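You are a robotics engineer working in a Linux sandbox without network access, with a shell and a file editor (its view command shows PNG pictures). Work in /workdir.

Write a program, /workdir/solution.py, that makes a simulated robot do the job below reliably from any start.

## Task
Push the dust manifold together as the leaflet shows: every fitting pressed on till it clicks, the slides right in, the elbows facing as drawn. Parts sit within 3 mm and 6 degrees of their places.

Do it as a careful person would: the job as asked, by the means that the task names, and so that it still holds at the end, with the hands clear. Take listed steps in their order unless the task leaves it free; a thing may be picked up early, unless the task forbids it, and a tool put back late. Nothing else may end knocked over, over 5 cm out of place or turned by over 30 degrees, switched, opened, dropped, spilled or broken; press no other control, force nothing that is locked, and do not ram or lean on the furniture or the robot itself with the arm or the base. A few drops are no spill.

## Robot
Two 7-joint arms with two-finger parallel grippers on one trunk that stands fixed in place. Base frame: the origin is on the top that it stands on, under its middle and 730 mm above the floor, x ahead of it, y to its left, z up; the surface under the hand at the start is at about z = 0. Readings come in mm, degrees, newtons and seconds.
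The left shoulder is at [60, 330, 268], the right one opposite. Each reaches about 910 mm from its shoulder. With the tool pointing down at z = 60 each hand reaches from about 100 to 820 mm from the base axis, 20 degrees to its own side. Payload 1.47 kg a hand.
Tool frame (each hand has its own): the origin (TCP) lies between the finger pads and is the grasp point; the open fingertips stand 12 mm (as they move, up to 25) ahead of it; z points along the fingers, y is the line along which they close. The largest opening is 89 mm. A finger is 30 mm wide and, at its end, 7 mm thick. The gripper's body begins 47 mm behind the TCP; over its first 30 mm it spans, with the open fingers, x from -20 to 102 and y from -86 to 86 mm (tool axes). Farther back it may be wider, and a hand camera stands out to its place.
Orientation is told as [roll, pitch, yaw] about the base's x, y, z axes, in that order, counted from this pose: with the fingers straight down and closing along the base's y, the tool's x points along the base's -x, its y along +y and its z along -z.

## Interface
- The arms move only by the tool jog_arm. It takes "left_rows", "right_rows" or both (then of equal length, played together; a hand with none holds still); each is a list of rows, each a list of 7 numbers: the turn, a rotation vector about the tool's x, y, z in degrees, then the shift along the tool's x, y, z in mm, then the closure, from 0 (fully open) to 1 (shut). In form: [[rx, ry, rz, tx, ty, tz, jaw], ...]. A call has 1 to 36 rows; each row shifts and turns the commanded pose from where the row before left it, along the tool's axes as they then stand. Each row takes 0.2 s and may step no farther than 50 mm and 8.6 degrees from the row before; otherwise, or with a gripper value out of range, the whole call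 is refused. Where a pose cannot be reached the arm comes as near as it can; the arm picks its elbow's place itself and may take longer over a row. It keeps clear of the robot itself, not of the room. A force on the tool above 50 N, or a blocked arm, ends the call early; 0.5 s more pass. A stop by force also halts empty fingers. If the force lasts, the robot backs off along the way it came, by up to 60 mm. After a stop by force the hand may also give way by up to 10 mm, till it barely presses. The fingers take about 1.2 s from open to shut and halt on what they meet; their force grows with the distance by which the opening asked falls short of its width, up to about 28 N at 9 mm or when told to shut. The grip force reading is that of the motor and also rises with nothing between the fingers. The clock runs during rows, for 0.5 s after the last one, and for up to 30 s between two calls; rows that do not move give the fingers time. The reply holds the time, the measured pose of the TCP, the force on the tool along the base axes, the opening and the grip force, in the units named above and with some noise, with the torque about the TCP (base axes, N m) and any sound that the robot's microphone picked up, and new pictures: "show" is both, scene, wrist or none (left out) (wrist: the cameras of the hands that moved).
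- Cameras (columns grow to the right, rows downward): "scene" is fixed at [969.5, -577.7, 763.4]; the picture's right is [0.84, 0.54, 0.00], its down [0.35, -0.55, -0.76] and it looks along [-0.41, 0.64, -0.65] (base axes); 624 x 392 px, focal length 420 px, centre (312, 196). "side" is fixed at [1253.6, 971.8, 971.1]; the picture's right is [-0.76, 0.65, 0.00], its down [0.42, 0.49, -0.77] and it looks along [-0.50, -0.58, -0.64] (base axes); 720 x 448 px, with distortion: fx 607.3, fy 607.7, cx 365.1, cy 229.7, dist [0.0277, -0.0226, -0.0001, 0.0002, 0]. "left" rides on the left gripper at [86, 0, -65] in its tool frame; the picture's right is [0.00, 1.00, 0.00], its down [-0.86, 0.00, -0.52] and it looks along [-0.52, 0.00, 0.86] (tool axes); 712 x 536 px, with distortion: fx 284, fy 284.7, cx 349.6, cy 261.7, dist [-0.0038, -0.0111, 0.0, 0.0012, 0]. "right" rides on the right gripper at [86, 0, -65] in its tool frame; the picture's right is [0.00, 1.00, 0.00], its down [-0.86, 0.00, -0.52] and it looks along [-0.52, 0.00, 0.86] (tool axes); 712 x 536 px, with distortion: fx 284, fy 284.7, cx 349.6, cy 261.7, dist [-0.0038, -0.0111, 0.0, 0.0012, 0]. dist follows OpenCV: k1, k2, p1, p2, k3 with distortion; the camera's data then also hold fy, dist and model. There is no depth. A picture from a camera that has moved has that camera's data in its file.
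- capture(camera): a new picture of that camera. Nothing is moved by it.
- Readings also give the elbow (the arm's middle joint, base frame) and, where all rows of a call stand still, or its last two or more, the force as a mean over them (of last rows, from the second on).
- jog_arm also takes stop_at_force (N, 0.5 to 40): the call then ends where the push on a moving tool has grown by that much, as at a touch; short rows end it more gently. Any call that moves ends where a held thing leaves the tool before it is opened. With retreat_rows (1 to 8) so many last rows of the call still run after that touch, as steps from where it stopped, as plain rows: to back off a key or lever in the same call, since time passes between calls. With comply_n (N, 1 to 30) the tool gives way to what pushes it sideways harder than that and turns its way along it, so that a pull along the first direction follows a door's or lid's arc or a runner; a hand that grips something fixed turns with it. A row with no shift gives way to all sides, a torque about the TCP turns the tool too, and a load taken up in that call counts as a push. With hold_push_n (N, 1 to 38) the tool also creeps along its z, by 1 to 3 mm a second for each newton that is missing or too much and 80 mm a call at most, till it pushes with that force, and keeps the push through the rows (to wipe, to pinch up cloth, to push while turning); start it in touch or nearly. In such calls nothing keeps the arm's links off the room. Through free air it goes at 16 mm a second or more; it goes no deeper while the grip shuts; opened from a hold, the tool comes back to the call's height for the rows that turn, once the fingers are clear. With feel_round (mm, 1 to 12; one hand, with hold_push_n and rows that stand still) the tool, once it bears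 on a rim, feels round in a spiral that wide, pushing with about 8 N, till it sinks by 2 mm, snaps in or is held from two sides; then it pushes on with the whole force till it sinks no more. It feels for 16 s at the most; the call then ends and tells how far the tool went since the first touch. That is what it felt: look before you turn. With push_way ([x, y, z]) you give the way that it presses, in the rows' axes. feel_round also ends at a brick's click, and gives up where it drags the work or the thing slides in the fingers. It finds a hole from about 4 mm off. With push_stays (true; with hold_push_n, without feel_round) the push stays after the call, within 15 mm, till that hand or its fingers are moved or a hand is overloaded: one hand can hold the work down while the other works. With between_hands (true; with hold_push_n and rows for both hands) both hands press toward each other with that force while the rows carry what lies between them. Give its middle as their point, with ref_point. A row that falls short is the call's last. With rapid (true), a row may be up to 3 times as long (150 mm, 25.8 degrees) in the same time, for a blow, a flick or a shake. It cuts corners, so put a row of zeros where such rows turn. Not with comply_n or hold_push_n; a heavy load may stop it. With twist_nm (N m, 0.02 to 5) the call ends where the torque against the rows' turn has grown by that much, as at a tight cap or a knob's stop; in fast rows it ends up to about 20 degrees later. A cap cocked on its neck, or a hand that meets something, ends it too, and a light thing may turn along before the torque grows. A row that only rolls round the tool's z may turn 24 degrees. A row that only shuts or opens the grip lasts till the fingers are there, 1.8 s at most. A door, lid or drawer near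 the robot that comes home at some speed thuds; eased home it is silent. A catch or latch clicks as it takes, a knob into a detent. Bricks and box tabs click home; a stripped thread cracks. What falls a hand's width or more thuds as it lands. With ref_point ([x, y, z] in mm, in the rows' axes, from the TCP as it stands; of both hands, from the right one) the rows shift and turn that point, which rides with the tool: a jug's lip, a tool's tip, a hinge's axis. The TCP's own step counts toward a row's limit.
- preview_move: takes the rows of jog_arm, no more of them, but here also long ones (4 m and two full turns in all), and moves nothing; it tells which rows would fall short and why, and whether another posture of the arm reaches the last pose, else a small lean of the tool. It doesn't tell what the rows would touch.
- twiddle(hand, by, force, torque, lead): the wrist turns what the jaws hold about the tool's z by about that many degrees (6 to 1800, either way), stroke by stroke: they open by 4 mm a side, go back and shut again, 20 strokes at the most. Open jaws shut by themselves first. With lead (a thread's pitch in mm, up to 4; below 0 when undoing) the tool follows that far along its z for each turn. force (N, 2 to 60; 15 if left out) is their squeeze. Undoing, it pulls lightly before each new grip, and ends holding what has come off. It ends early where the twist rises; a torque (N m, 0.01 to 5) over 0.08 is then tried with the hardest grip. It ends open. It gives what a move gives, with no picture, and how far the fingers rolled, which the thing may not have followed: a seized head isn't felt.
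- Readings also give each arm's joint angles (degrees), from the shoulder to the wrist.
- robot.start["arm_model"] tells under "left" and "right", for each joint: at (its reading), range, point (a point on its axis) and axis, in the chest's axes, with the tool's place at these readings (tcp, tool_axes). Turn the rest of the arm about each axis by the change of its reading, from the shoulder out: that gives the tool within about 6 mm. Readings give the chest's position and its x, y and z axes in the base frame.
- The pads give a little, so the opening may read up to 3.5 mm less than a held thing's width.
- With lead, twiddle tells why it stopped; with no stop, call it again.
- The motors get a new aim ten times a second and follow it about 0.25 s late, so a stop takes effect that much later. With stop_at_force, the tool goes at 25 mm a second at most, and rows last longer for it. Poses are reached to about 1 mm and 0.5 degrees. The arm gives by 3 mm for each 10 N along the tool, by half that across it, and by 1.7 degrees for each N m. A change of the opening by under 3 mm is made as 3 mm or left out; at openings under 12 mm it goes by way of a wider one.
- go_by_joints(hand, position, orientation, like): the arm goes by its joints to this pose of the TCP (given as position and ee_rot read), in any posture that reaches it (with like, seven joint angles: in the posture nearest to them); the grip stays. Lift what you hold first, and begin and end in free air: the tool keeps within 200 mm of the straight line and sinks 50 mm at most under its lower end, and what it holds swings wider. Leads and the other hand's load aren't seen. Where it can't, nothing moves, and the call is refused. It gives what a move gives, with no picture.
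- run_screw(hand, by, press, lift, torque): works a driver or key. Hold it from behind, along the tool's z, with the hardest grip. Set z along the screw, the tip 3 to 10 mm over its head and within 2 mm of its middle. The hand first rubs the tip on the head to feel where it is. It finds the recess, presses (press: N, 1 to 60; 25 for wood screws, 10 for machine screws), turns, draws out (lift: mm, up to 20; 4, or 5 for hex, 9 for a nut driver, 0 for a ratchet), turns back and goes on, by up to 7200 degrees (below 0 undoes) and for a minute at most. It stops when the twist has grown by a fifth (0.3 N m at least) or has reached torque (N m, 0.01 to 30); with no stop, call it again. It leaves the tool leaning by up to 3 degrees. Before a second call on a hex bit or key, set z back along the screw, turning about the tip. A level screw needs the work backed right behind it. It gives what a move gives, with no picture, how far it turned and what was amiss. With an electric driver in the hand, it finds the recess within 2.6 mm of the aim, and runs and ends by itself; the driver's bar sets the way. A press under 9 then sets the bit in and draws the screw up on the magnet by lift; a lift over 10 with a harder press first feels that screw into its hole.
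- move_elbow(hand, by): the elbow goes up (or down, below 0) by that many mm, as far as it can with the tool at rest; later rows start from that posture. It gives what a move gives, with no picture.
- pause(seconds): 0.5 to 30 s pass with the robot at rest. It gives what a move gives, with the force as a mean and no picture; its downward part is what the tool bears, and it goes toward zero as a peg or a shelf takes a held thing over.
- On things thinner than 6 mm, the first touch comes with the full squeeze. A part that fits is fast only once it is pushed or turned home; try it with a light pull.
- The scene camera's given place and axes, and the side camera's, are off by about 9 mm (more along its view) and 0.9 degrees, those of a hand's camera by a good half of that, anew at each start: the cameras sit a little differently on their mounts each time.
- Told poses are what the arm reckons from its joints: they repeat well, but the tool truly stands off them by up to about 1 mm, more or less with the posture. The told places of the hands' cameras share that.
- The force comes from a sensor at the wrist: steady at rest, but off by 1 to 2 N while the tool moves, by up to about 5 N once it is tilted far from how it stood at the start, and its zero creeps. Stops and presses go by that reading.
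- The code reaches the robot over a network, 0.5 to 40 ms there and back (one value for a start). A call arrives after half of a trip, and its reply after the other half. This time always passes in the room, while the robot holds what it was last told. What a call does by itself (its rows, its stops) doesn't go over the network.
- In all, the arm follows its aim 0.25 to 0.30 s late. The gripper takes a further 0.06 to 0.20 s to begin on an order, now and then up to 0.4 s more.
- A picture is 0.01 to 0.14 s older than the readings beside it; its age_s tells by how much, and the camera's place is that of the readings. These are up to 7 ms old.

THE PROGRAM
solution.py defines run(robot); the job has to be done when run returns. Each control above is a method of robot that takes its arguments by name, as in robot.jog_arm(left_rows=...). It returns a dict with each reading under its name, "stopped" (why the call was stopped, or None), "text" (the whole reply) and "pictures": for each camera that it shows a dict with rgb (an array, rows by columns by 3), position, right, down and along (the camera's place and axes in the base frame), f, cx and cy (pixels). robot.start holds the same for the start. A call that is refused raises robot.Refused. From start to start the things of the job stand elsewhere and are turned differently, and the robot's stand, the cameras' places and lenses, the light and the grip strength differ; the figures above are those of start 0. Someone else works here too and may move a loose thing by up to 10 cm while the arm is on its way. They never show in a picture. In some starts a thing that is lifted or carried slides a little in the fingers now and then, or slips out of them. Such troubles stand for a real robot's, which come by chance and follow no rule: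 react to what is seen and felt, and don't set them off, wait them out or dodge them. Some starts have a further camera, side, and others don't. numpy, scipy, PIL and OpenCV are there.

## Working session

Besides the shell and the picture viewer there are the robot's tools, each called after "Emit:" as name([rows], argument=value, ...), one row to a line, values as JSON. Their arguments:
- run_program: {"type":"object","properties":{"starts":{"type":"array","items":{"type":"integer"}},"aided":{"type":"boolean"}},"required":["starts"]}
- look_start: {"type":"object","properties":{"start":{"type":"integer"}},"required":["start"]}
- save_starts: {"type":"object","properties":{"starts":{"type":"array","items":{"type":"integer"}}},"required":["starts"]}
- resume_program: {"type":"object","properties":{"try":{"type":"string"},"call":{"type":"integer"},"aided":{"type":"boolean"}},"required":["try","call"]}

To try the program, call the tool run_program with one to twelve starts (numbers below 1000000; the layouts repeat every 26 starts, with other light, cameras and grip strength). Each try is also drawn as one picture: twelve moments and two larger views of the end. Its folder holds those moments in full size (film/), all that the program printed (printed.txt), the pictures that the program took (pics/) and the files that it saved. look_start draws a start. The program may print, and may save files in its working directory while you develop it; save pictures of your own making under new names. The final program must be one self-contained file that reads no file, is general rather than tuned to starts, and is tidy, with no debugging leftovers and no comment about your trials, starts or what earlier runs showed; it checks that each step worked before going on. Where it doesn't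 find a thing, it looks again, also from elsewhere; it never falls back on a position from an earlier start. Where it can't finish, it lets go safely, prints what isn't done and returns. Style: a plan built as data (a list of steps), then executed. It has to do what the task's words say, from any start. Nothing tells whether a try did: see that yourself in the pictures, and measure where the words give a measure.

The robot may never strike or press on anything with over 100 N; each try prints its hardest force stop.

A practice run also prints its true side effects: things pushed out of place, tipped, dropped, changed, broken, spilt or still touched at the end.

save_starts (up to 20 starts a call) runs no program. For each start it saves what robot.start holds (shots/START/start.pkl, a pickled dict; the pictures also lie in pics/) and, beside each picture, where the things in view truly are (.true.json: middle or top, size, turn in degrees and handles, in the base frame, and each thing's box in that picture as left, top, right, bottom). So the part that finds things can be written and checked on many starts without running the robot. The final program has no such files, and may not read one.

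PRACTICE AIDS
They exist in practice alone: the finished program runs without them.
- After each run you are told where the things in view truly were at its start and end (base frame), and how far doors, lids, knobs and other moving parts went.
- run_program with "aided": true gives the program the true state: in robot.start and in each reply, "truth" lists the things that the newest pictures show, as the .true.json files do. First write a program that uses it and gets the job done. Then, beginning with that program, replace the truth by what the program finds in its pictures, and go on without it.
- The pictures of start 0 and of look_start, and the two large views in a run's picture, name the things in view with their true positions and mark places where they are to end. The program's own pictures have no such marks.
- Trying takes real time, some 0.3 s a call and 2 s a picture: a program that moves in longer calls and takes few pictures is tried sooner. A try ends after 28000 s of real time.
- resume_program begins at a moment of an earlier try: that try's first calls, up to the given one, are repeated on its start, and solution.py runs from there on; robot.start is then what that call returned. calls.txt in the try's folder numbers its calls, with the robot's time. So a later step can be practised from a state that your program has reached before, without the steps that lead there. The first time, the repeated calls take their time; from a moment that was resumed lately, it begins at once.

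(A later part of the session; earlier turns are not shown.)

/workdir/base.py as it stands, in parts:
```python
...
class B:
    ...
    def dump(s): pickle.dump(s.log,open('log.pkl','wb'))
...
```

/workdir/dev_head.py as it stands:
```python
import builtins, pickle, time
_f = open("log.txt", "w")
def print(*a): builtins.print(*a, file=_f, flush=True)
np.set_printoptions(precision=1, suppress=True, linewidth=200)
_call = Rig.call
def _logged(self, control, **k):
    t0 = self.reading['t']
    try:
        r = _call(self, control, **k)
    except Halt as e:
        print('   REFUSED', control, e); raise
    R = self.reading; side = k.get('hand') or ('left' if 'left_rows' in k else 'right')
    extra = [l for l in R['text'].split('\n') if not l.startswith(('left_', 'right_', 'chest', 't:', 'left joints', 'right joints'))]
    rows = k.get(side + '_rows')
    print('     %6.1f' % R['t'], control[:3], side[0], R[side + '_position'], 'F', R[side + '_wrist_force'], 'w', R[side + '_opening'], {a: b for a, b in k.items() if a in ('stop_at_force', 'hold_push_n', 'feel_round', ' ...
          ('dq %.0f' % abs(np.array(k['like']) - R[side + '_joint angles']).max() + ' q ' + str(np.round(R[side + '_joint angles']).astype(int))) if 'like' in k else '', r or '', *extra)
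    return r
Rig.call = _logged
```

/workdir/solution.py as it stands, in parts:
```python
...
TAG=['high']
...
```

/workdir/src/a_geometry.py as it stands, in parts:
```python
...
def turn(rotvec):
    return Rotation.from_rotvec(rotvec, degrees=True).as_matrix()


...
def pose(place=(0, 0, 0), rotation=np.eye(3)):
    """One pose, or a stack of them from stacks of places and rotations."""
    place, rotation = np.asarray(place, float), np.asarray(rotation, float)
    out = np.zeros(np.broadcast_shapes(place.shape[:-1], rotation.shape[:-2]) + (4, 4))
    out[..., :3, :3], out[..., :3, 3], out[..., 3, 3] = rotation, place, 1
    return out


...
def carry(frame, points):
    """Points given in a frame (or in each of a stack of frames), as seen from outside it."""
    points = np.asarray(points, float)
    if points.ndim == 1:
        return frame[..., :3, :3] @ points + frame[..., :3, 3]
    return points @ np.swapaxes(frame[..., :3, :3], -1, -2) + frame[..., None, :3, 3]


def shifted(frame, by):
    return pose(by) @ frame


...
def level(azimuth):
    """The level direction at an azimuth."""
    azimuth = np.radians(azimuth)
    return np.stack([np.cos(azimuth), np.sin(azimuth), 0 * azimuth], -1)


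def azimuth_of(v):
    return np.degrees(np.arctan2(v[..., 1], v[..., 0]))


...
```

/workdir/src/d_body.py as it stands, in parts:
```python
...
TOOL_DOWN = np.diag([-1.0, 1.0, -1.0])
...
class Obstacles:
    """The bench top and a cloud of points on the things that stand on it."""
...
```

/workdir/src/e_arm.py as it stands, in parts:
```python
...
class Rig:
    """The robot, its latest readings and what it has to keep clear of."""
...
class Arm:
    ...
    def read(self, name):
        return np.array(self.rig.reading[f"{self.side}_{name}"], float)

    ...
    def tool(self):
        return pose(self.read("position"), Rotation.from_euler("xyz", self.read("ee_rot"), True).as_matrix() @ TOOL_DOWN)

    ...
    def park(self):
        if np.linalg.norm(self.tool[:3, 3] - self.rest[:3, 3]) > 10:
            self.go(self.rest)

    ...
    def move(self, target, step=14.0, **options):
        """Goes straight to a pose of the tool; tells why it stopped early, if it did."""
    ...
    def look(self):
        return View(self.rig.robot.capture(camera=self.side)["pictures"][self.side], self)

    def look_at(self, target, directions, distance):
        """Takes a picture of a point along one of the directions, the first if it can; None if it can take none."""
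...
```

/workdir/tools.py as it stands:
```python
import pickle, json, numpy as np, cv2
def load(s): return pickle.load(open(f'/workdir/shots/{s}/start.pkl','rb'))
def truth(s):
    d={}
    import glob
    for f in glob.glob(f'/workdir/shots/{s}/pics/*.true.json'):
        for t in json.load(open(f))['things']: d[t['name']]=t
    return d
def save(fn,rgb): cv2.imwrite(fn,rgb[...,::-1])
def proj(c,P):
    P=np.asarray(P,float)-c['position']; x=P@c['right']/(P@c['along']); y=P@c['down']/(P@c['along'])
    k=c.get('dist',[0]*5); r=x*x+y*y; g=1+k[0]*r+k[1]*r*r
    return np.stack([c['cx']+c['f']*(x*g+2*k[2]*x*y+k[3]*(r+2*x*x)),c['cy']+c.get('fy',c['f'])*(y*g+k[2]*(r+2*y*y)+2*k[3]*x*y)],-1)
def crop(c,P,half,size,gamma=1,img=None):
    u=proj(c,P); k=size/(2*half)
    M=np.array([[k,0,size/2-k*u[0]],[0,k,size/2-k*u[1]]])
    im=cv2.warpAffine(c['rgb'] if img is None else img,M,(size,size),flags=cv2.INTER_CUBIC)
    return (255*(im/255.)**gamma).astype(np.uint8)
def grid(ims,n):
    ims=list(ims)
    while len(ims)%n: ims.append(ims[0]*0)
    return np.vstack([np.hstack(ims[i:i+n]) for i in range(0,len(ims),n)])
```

View /workdir/v/a.png

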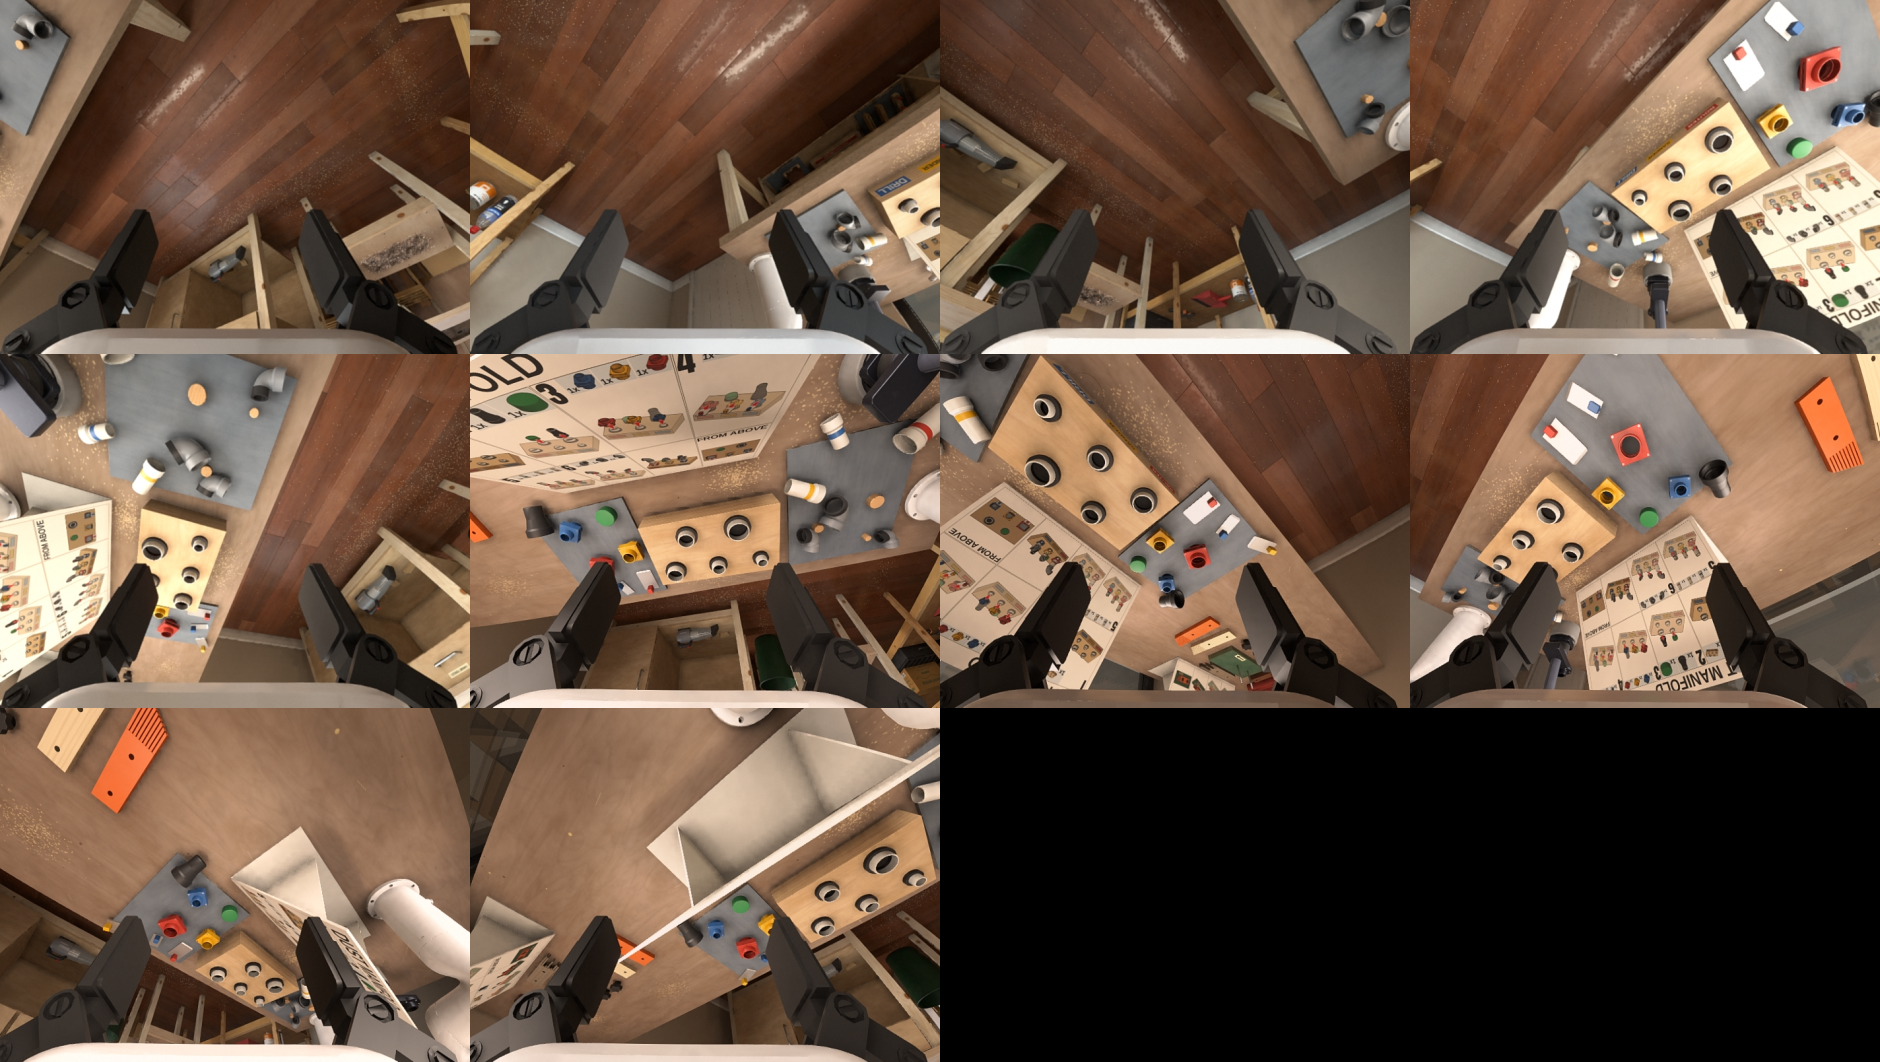

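```bash
cd /workdir; cat > e6.py <<'EOF'
LOG=[]; TRUTH={}; TAG=['high']
def keep(rig,cam,r):
    for t in r.get('truth',[]): TRUTH[t['name']]=t
    LOG.append(dict(pic=r['pictures'][cam],side=cam,tag=TAG[0],truth=r.get('truth'),reading={k:v for k,v in rig.reading.items() if k not in('pictures','arm_model','truth')}))
    return 1
Arm.look=lambda s: keep(s.rig,s.side,s.rig.robot.capture(camera=s.side))
def run(robot):
  try: go(robot)
  finally: pickle.dump(({k:v for k,v in robot.start.items() if k!='pictures'},LOG,TRUTH),open('log.pkl','wb'))
def go(robot):
    t0=time.time(); rig=Rig(robot); L,R=rig.arms
    for t in robot.start['truth']: TRUTH[t['name']]=t
    g=np.array(list(product(np.arange(-200,1100,20.),np.arange(-1100,1100,20.),[270.])))
    g=g[np.hypot(g[:,0]-60,abs(g[:,1])-330)>190]; rig.obstacles=Obstacles(g)
    for a in rig.arms:
        up=335-a.tool[2,3]
        if up>0: a.move(shifted(a.aim,up*Z),30)
    R.park()
    for arm,spots in ((L,[(340,400,0),(600,420,170),(560,110,190)]),(R,[(340,-200,0),(600,-330,190),(560,-50,160)])):
        for x,y,yaw in spots:
            arm.go(pose([x,y,380],turn(yaw*Z)@TOOL_DOWN)); arm.look()
        arm.park()
    TAG[0]='scene'; keep(rig,'scene',robot.capture(camera='scene'))
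    lf=TRUTH['manifold leaflet']; half=np.array([220,110 if lf['tilt']<30 else 170,0])
    pts=np.array(list(product(np.arange(-half[0],half[0]+1,10.),np.arange(-half[1],half[1]+1,10.),np.arange(0,271,30.))))
    pts=carry(pose([*lf['centre'][:2],0],turn(lf['yaw']*Z)),pts)
    g[:,2]=85; rig.obstacles=Obstacles(np.vstack([g,pts]))
    ch=np.array(TRUTH['dust manifold chamber']['centre'])
    for arm,name in ((R,'blast gate board'),(L,'pipe fitting board')):
        TAG[0]=name; c=np.array(TRUTH[name]['centre'])
        front=azimuth_of(np.array([*lf['centre'][:2],0])-ch)+180
        for k in range(4):
            d=[level(TRUTH[name]['yaw']+90*k+e)*np.tan(np.radians(t))-Z for t,e in ((28,0),(28,25),(28,-25),(15,0),(3,0))]
            if not arm.look_at(c,d,330): print('no view',name,k)
        TAG[0]='chamber'
        for k in (60,-60):
            d=[level(front+k+e)*np.tan(np.radians(t))-Z for t,e in ((25,0),(25,40),(25,-40),(45,0),(45,-60),(45,60))]
            if not arm.look_at(ch,d,260): print('no view chamber',k)
        arm.park()
    print('real',time.time()-t0)
EOF
cat src/a_geometry.py src/b_shapes.py src/d_body.py src/e_arm.py dev_head.py e6.py > solution.py
```

```text
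(no output)
```

Emit:
run_program(starts=[9,24,12,17], aided=true)

```text
start 9: the program ran to its end; ended at 62 s after 37 calls; force stops 0; side effects: none; picture: runs/011_start9/film.png
truly, at the start (base frame, mm): dust manifold chamber middle [409.0, 51.0, 39.0], turned 48.0 degrees; red gate slide middle [370.0, -241.0, 20.0], turned -126.0 degrees; yellow gate slide middle [223.0, -367.0, 20.0], turned 133.0 degrees; blue gate slide middle [291.0, -256.0, 20.0], turned 46.0 degrees; red blast gate middle [221.0, -189.0, 31.0], turned 46.0 degrees; large riser pipe middle [823.0, 277.0, 30.0], turned 34.0 degrees; large pipe elbow middle [753.0, 249.0, 29.0], turned 152.0 degrees; yellow blast gate middle [257.0, -113.0, 31.0], turned -144.0 degrees; medium riser pipe middle [530.0, 249.0, 26.0], turned -33.0 degrees; medium pipe elbow middle [724.0, 159.0, 26.0], turned 96.0 degrees; blue blast gate middle [156.0, -131.0, 31.0], turned -180.0 degrees; small riser pipe middle [702.0, 334.0, 24.0], turned -103.0 degrees; small pipe elbow middle [857.0, 214.0, 23.0], turned 178.0 degrees; green blanking cap middle [179.0, -314.0, 19.0], turned 39.0 degrees; vacuum hose adaptor middle [32.0, -227.0, 23.0], turned -118.0 degrees; manifold leaflet middle [206.0, 208.0, 99.0], turned 59.0 degrees
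truly, at the end (base frame, mm): dust manifold chamber middle [409.0, 51.0, 39.0], turned 48.0 degrees; red gate slide middle [370.0, -241.0, 20.0], turned -126.0 degrees; yellow gate slide middle [223.0, -367.0, 20.0], turned 133.0 degrees; blue gate slide middle [291.0, -256.0, 20.0], turned 46.0 degrees; red blast gate middle [221.0, -189.0, 31.0], turned 46.0 degrees; large riser pipe middle [823.0, 277.0, 30.0], turned 34.0 degrees; large pipe elbow middle [753.0, 249.0, 29.0], turned 152.0 degrees; yellow blast gate middle [257.0, -113.0, 31.0], turned -144.0 degrees; medium riser pipe middle [530.0, 249.0, 26.0], turned -33.0 degrees; medium pipe elbow middle [724.0, 159.0, 26.0], turned 96.0 degrees; blue blast gate middle [156.0, -131.0, 31.0], turned -180.0 degrees; small riser pipe middle [702.0, 334.0, 24.0], turned -103.0 degrees; small pipe elbow middle [857.0, 214.0, 23.0], turned 178.0 degrees; green blanking cap middle [179.0, -314.0, 19.0], turned 39.0 degrees; vacuum hose adaptor middle [32.0, -227.0, 23.0], turned -118.0 degrees

start 24: the program crashed; ended at 35 s after 19 calls; force stops 0; side effects: none; picture: runs/011_start24/film.png
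truly, at the start (base frame, mm): dust manifold chamber middle [416.0, -46.0, 39.0], turned 132.0 degrees; red gate slide middle [635.0, -130.0, 20.0], turned 134.0 degrees; yellow gate slide middle [798.0, -231.0, 20.0], turned 70.0 degrees; blue gate slide middle [703.0, -175.0, 20.0], turned -30.0 degrees; red blast gate middle [634.0, -254.0, 31.0], turned -159.0 degrees; large riser pipe middle [8.0, 146.0, 30.0], turned -120.0 degrees; large pipe elbow middle [209.0, 146.0, 29.0], turned 87.0 degrees; yellow blast gate middle [542.0, -206.0, 31.0], turned 134.0 degrees; medium riser pipe middle [208.0, 45.0, 26.0], turned -150.0 degrees; medium pipe elbow middle [288.0, 151.0, 26.0], turned 165.0 degrees; blue blast gate middle [557.0, -351.0, 31.0], turned -172.0 degrees; small riser pipe middle [100.0, 19.0, 19.0], turned -59.0 degrees; small pipe elbow middle [189.0, 316.0, 23.0], turned -38.0 degrees; green blanking cap middle [481.0, -291.0, 19.0], turned 169.0 degrees; vacuum hose adaptor middle [568.0, -426.0, 28.0], turned 176.0 degrees; manifold leaflet middle [263.0, -303.0, 133.0], turned 133.0 degrees
truly, at the end (base frame, mm): dust manifold chamber middle [416.0, -46.0, 39.0], turned 132.0 degrees; red gate slide middle [635.0, -130.0, 20.0], turned 134.0 degrees; yellow gate slide middle [798.0, -231.0, 20.0], turned 70.0 degrees; blue gate slide middle [703.0, -175.0, 20.0], turned -30.0 degrees; red blast gate middle [634.0, -254.0, 31.0], turned -159.0 degrees; large riser pipe middle [8.0, 146.0, 30.0], turned -120.0 degrees; large pipe elbow middle [209.0, 146.0, 29.0], turned 87.0 degrees; yellow blast gate middle [542.0, -206.0, 31.0], turned 134.0 degrees; medium riser pipe middle [208.0, 45.0, 26.0], turned -150.0 degrees; medium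 pipe elbow middle [288.0, 151.0, 26.0], turned 165.0 degrees; blue blast gate middle [557.0, -351.0, 31.0], turned -172.0 degrees; small riser pipe middle [100.0, 19.0, 19.0], turned -59.0 degrees; small pipe elbow middle [189.0, 316.0, 23.0], turned -38.0 degrees; green blanking cap middle [481.0, -291.0, 19.0], turned 169.0 degrees; vacuum hose adaptor middle [568.0, -426.0, 28.0], turned 176.0 degrees; manifold leaflet middle [276.0, -291.0, 133.0], turned 130.0 degrees
Traceback (most recent call last):
  File "solution.py", line 653, in run
    try: go(robot)
         ~~^^^^^^^
  File "solution.py", line 675, in go
    TAG[0]=name; c=np.array(TRUTH[name]['centre'])
                            ~~~~~^^^^^^
KeyError: 'pipe fitting board'

start 12: the program ran to its end; ended at 76 s after 34 calls; force stops 0; side effects: none; picture: runs/011_start12/film.png
truly, at the start (base frame, mm): dust manifold chamber middle [447.0, -10.0, 39.0], turned -2.0 degrees; red gate slide middle [509.0, -279.0, 20.0], turned -4.0 degrees; yellow gate slide middle [335.0, -402.0, 20.0], turned 40.0 degrees; blue gate slide middle [502.0, -372.0, 20.0], turned 175.0 degrees; red blast gate middle [437.0, -363.0, 31.0], turned 90.0 degrees; large riser pipe middle [546.0, 190.0, 30.0], turned 87.0 degrees; large pipe elbow middle [458.0, 421.0, 21.0], turned 168.0 degrees; yellow blast gate middle [609.0, -302.0, 27.0], turned -171.0 degrees; medium riser pipe middle [467.0, 180.0, 26.0], turned 100.0 degrees; medium pipe elbow middle [473.0, 252.0, 26.0], turned 121.0 degrees; blue blast gate middle [400.0, -297.0, 31.0], turned 172.0 degrees; small riser pipe middle [493.0, 334.0, 24.0], turned 172.0 degrees; small pipe elbow middle [507.0, 423.0, 16.0], turned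 -39.0 degrees; green blanking cap middle [337.0, -304.0, 19.0], turned 90.0 degrees; vacuum hose adaptor middle [309.0, -232.0, 26.0], turned 90.0 degrees; pipe fitting board middle [453.0, 268.0, 11.0], turned 99.0 degrees
truly, at the end (base frame, mm): dust manifold chamber middle [447.0, -10.0, 39.0], turned -2.0 degrees; red gate slide middle [509.0, -279.0, 20.0], turned -4.0 degrees; yellow gate slide middle [335.0, -402.0, 20.0], turned 40.0 degrees; blue gate slide middle [502.0, -372.0, 20.0], turned 175.0 degrees; red blast gate middle [437.0, -363.0, 31.0], turned 90.0 degrees; large riser pipe middle [546.0, 190.0, 30.0], turned 87.0 degrees; large pipe elbow middle [458.0, 421.0, 21.0], turned 168.0 degrees; yellow blast gate middle [609.0, -302.0, 27.0], turned -171.0 degrees; medium riser pipe middle [467.0, 180.0, 26.0], turned 100.0 degrees; medium pipe elbow middle [473.0, 252.0, 26.0], turned 121.0 degrees; blue blast gate middle [400.0, -297.0, 31.0], turned 172.0 degrees; small riser pipe middle [493.0, 334.0, 24.0], turned 172.0 degrees; small pipe elbow middle [507.0, 423.0, 16.0], turned -39.0 degrees; green blanking cap middle [337.0, -304.0, 19.0], turned 90.0 degrees; vacuum hose adaptor middle [313.0, -231.0, 26.0], turned 0.0 degrees; orange featherboard middle [216.0, -610.0, 7.0], turned -179.0 degrees

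start 17: the program crashed; ended at 55 s after 27 calls; force stops 0; side effects: none; picture: runs/011_start17/film.png
truly, at the start (base frame, mm): dust manifold chamber middle [420.0, -21.0, 39.0], turned 90.0 degrees; red gate slide middle [558.0, -247.0, 20.0], turned -158.0 degrees; yellow gate slide middle [607.0, -432.0, 20.0], turned -157.0 degrees; blue gate slide middle [580.0, -364.0, 20.0], turned -92.0 degrees; red blast gate middle [460.0, -343.0, 31.0], turned 93.0 degrees; large riser pipe middle [561.0, 248.0, 30.0], turned -33.0 degrees; large pipe elbow middle [498.0, 380.0, 29.0], turned -6.0 degrees; yellow blast gate middle [456.0, -258.0, 31.0], turned 93.0 degrees; medium riser pipe middle [436.0, 197.0, 27.0], turned -62.0 degrees; medium pipe elbow middle [534.0, 190.0, 27.0], turned 45.0 degrees; blue blast gate middle [436.0, -421.0, 31.0], turned 118.0 degrees; small riser pipe middle [410.0, 287.0, 24.0], turned -27.0 degrees; small pipe elbow middle [586.0, 398.0, 23.0], turned 79.0 degrees; green blanking cap middle [389.0, -246.0, 19.0], turned -26.0 degrees; vacuum hose adaptor middle [328.0, -425.0, 31.0], turned 88.0 degrees; manifold leaflet middle [174.0, -1.0, 133.0], turned 86.0 degrees
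truly, at the end (base frame, mm): dust manifold chamber middle [420.0, -21.0, 39.0], turned 90.0 degrees; red gate slide middle [558.0, -247.0, 20.0], turned -158.0 degrees; yellow gate slide middle [607.0, -432.0, 20.0], turned -157.0 degrees; blue gate slide middle [580.0, -364.0, 20.0], turned -92.0 degrees; red blast gate middle [460.0, -343.0, 31.0], turned 93.0 degrees; large riser pipe middle [561.0, 248.0, 30.0], turned -33.0 degrees; large pipe elbow middle [498.0, 380.0, 29.0], turned -6.0 degrees; yellow blast gate middle [456.0, -258.0, 31.0], turned 93.0 degrees; medium riser pipe middle [436.0, 197.0, 27.0], turned -62.0 degrees; medium pipe elbow middle [534.0, 190.0, 27.0], turned 45.0 degrees; blue blast gate middle [436.0, -421.0, 31.0], turned 118.0 degrees; small riser pipe middle [410.0, 287.0, 24.0], turned -27.0 degrees; small pipe elbow middle [586.0, 398.0, 23.0], turned 79.0 degrees; green blanking cap middle [389.0, -246.0, 19.0], turned -26.0 degrees; vacuum hose adaptor middle [328.0, -425.0, 31.0], turned 88.0 degrees; orange featherboard middle [216.0, -610.0, 7.0], turned -179.0 degrees
Traceback (most recent call last):
  File "solution.py", line 653, in run
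    try: go(robot)
         ~~^^^^^^^
  File "solution.py", line 675, in go
    TAG[0]=name; c=np.array(TRUTH[name]['centre'])
                            ~~~~~^^^^^^
KeyError: 'pipe fitting board'
```

```bash
cd /workdir; ls runs; grep -h -v '^     ' runs/01[1-9]*/log.txt | cut -c1-250; grep -ho 'dq [0-9]*' runs/01[1-9]*/log.txt | sort | uniq -c | sort -k3 -n | tr '\n' ' '; du -sh runs; df -h . | tail -1
```

```text
003_start15
004_start15
005_start15
006_start21
007_start21
008_start21
010_start24
010_start9
011_start12
011_start17
011_start24
011_start9
no view blast gate board 1
no view blast gate board 2
no view chamber 60
no view chamber -60
no view pipe fitting board 0
no view pipe fitting board 3
no view chamber 60
no view chamber -60
real 63.26853370666504
no view blast gate board 2
no view chamber 60
no view chamber -60
no view blast gate board 0
no view blast gate board 1
no view blast gate board 2
no view blast gate board 3
no view chamber 60
no view chamber -60
no view pipe fitting board 0
no view pipe fitting board 1
no view pipe fitting board 2
no view pipe fitting board 3
no view chamber 60
no view chamber -60
real 43.83127284049988
      9 dq 0      25 dq 1      14 dq 2       7 dq 3       4 dq 4       3 dq 5       2 dq 6       1 dq 7       1 dq 8       3 dq 9 300M	runs
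/dev/vda        252G  1.9G   80G   3% /
```

```bash
cd /workdir; grep '^     ' runs/011_start24/log.txt | cut -c1-150; ls runs/011_start24/film; python -c "
from tools import *
S,L,T=pickle.load(open('runs/011_start24/log.pkl','rb'))
print(S['right_joint angles'])
for l in L: print(l['reading']['t'],[(t['centre'],t['yaw']) for t in l['truth'] if 'manifold leaflet' in t['name']])
for r in ('9','12','17'):
  print(pickle.load(open(f'runs/011_start{r}/log.pkl','rb'))[2]['manifold leaflet'])
"
```

```text
        1.1 jog l [392.6, 244.9, 334.6] F [0.4, 0.0, -0.2] w 88.8   
        2.1 jog r [438.0, -147.9, 334.9] F [-0.2, 0.3, -0.1] w 88.8   
        5.9 go_ r [272.2, -583.4, 399.5] F [-0.3, -0.2, -0.1] w 88.8  dq 0 q [-23 -29 -19 114  -9  94  10] 
       12.5 go_ l [339.9, 400.2, 379.7] F [0.4, 0.0, -0.1] w 88.8  dq 2 q [-35 -37  14 123   8  93 156] 
       16.7 go_ l [600.3, 419.7, 379.8] F [0.3, 0.1, 0.0] w 88.8  dq 1 q [-13  16   4  72  -1  92 -19] 
       18.6 go_ l [559.9, 109.7, 380.2] F [0.5, 0.5, -0.2] w 88.8  dq 0 q [24 16  0 72  0 92 34] 
       21.3 go_ l [271.4, 582.7, 400.1] F [0.3, 0.1, 0.0] w 88.8  dq 2 q [-69 -28  13 114   6  93  -7] 
       25.2 go_ r [339.8, -199.7, 380.4] F [0.2, 0.1, -0.2] w 88.8  dq 2 q [  33  -32   -6  121   -3   91 -151] 
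       28.7 go_ r [600.5, -330.4, 380.1] F [0.2, 0.4, -0.3] w 88.8  dq 1 q [  2  15  -2  73   0  92 -10] 
       30.8 go_ r [559.9, -49.2, 379.8] F [0.2, 0.2, -0.7] w 88.8  dq 4 q [26 23  5 61 -2 96 50] 
       33.4 go_ r [505.8, -417.0, 421.7] F [-0.1, -0.1, -0.3] w 88.8  dq 8 q [-14  -2   2  88   2  94  22] 
       35.2 go_ r [272.4, -582.6, 399.7] F [0.0, 0.2, -0.4] w 88.8  dq 2 q [-69 -28  13 114   6  93  -7] 
00_0s.png
01_6s.png
02_6s.png
03_12s.png
04_19s.png
05_19s.png
06_25s.png
07_25s.png
08_31s.png
09_35s.png
10_35s.png
11_35s.png
[66.4, -14.1, -36.7, 119.9, -9.0, 71.8, -146.7]
12.5 [([270.0, -294.0, 133.0], 131.0)]
16.7 [([270.0, -294.0, 133.0], 131.0)]
18.6 [([270.0, -294.0, 133.0], 131.0)]
25.2 [([270.0, -294.0, 133.0], 131.0)]
28.7 []
30.8 []
35.2 [([276.0, -291.0, 133.0], 130.0)]
{'name': 'manifold leaflet', 'centre': [206.0, 208.0, 99.0], 'size': [420.0, 193.0, 265.0], 'yaw': 59.0, 'tilt': 111, 'foot_top_z': [-38.0, 236.0]}
{'name': 'manifold leaflet', 'centre': [181.0, -11.0, 133.0], 'size': [420.0, 193.0, 265.0], 'yaw': 96.0, 'tilt': 0, 'foot_top_z': [0.0, 265.0]}
{'name': 'manifold leaflet', 'centre': [182.0, -1.0, 133.0], 'size': [420.0, 193.0, 265.0], 'yaw': 88.0, 'tilt': 0, 'foot_top_z': [0.0, 265.0]}
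```

View /workdir/runs/011_start24/film.png

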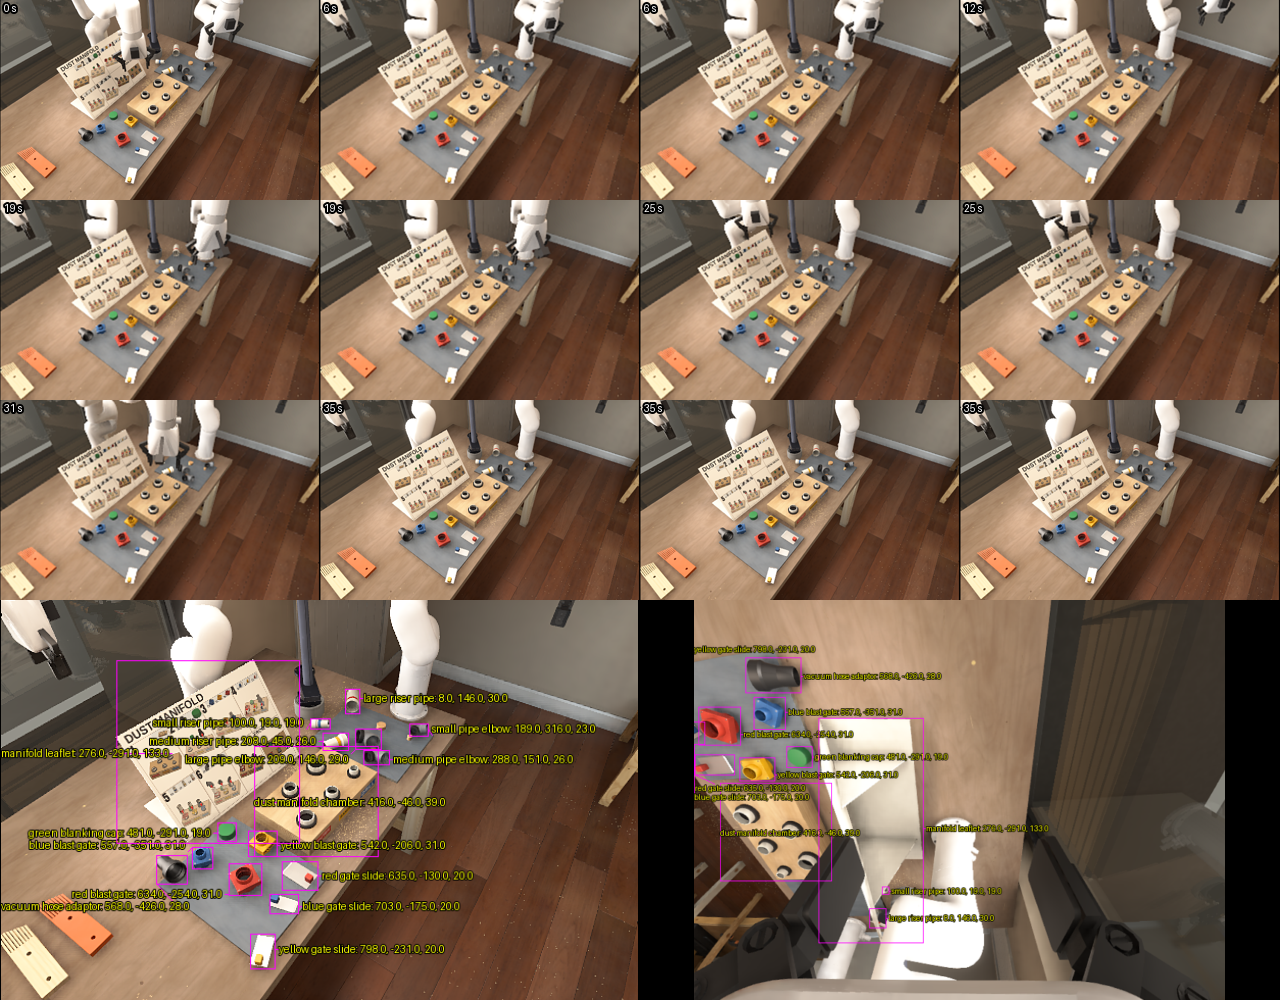

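```bash
cd /workdir
cat > t2.py <<'EOF'
from tools import *
import os
exec(open('src/a_geometry.py').read())
res={}
def add(k,c,P,mode='med'):
    P=np.atleast_2d(P); u=proj(c,P); z=(P-c['position'])@c['along']; h,w=c['rgb'].shape[:2]
    ok=(z>50)&(u[:,0]>3)&(u[:,0]<w-3)&(u[:,1]>3)&(u[:,1]<(310 if w==712 else h-3))
    if ok.mean()<.7: return
    px=c['rgb'][u[ok,1].astype(int),u[ok,0].astype(int)].astype(float)
    if mode!='med':
        s=mode(np.log(px+8)); px=px[np.argsort(-s)[:max(3,len(px)//8)]]
    res.setdefault(k,[]).append(np.median(px,0))
G=lambda a,b,z,n=12: np.array(list(product(np.linspace(-a,a,n),np.linspace(-b,b,n),[z])))
for s in sorted(map(int,os.listdir('shots'))):
    S=load(s); T=truth(s)
    for cam,c in S['pictures'].items():
        F=lambda n: pose([*T[n]['centre'][:2],0],turn(T[n]['yaw']*Z))
        add('wood',c,carry(F('dust manifold chamber'),G(130,70,55)))
        for b in ('blast gate board','pipe fitting board'):
            if b in T: add('board',c,carry(F(b),G(110,140,9)))
        add('table',c,carry(F('dust manifold chamber'),G(100,10,0)+[0,-130,0]))
        if 'manifold leaflet' in T and s%26!=9 and cam in('scene','side'): add('paper',c,carry(F('manifold leaflet'),G(190,5,130)-[0,25,0]))
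        for k,n,f in (('red','red blast gate',lambda l:l[:,0]-l[:,1]),('yellow','yellow blast gate',lambda l:l[:,1]-l[:,2]),('blue','blue blast gate',lambda l:l[:,2]-l[:,0]),('green','green blanking cap',lambda l:l[:,1]-l[:,0]),('white','large riser pipe',lambda l:l[:,2]),('slide','red gate slide',lambda l:l[:,2]),('dark','vacuum hose adaptor',lambda l:-l[:,0])):
            if n in T: add(k,c,G(25,25,0,16)+T[n]['centre'],f)
        add('grey',c,G(12,12,0)+T['large pipe elbow']['centre'])
np.set_printoptions(precision=2,suppress=True)
for k,v in res.items():
    l=np.log(np.array(v)+8); f=np.c_[l[:,0]-l[:,1],l[:,1]-l[:,2],l.mean(1)]
    print('%-7s'%k,len(v),np.median(v,0),*[np.percentile(f[:,i],[3,50,97]) for i in range(3)])
EOF
python t2.py
```

```text
wood    129 [209. 167. 120.] [0.16 0.22 0.28] [0.24 0.3  0.37] [4.74 5.13 5.33]
board   62 [108.75 109.   112.  ] [-0.04  0.01  0.06] [-0.05  0.    0.06] [4.49 4.77 5.04]
table   135 [150.  116.5  91. ] [0.15 0.23 0.31] [0.17 0.26 0.36] [4.47 4.82 5.17]
red     105 [103.   19.    9.5] [1.09 1.36 2.05] [0.12 0.37 0.75] [2.79 3.57 4.16]
yellow  117 [145.   85.5   0. ] [0.35 0.48 0.61] [1.54 2.3  2.61] [3.68 3.93 4.33]
blue    104 [25.75 45.75 74.  ] [-0.66 -0.48 -0.04] [-0.58 -0.42 -0.05] [3.32 3.97 4.62]
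green   109 [ 77.  142.   81.5] [-0.78 -0.62 -0.18] [0.18 0.51 0.74] [3.49 4.64 4.93]
white   109 [242.  231.5 212. ] [-0.01  0.04  0.1 ] [0.   0.06 0.12] [5.17 5.47 5.57]
slide   105 [231. 214. 201.] [-0.02  0.07  0.16] [-0.01  0.06  0.14] [5.   5.4  5.57]
dark    108 [28.  23.5 21. ] [0.   0.12 0.26] [0.   0.09 0.23] [2.2  3.47 4.09]
grey    115 [83.  79.  76.5] [-0.03  0.04  0.19] [-0.05  0.02  0.13] [3.68 4.46 5.09]
paper   30 [185.25 166.25 141.5 ] [0.04 0.12 0.19] [0.11 0.15 0.22] [4.81 5.14 5.31]
```

```bash
cd /workdir; python -c "
from tools import *
S,L=pickle.load(open('runs/010_start24/log.pkl','rb'))
S,M,T=pickle.load(open('runs/011_start12/log.pkl','rb'))
S,N,T=pickle.load(open('runs/011_start17/log.pkl','rb'))
save('v/a.png',grid([l['pic']['rgb'] for l in (L[9],L[7],M[2],N[5])],2))
"
```

```text
(no output)
```

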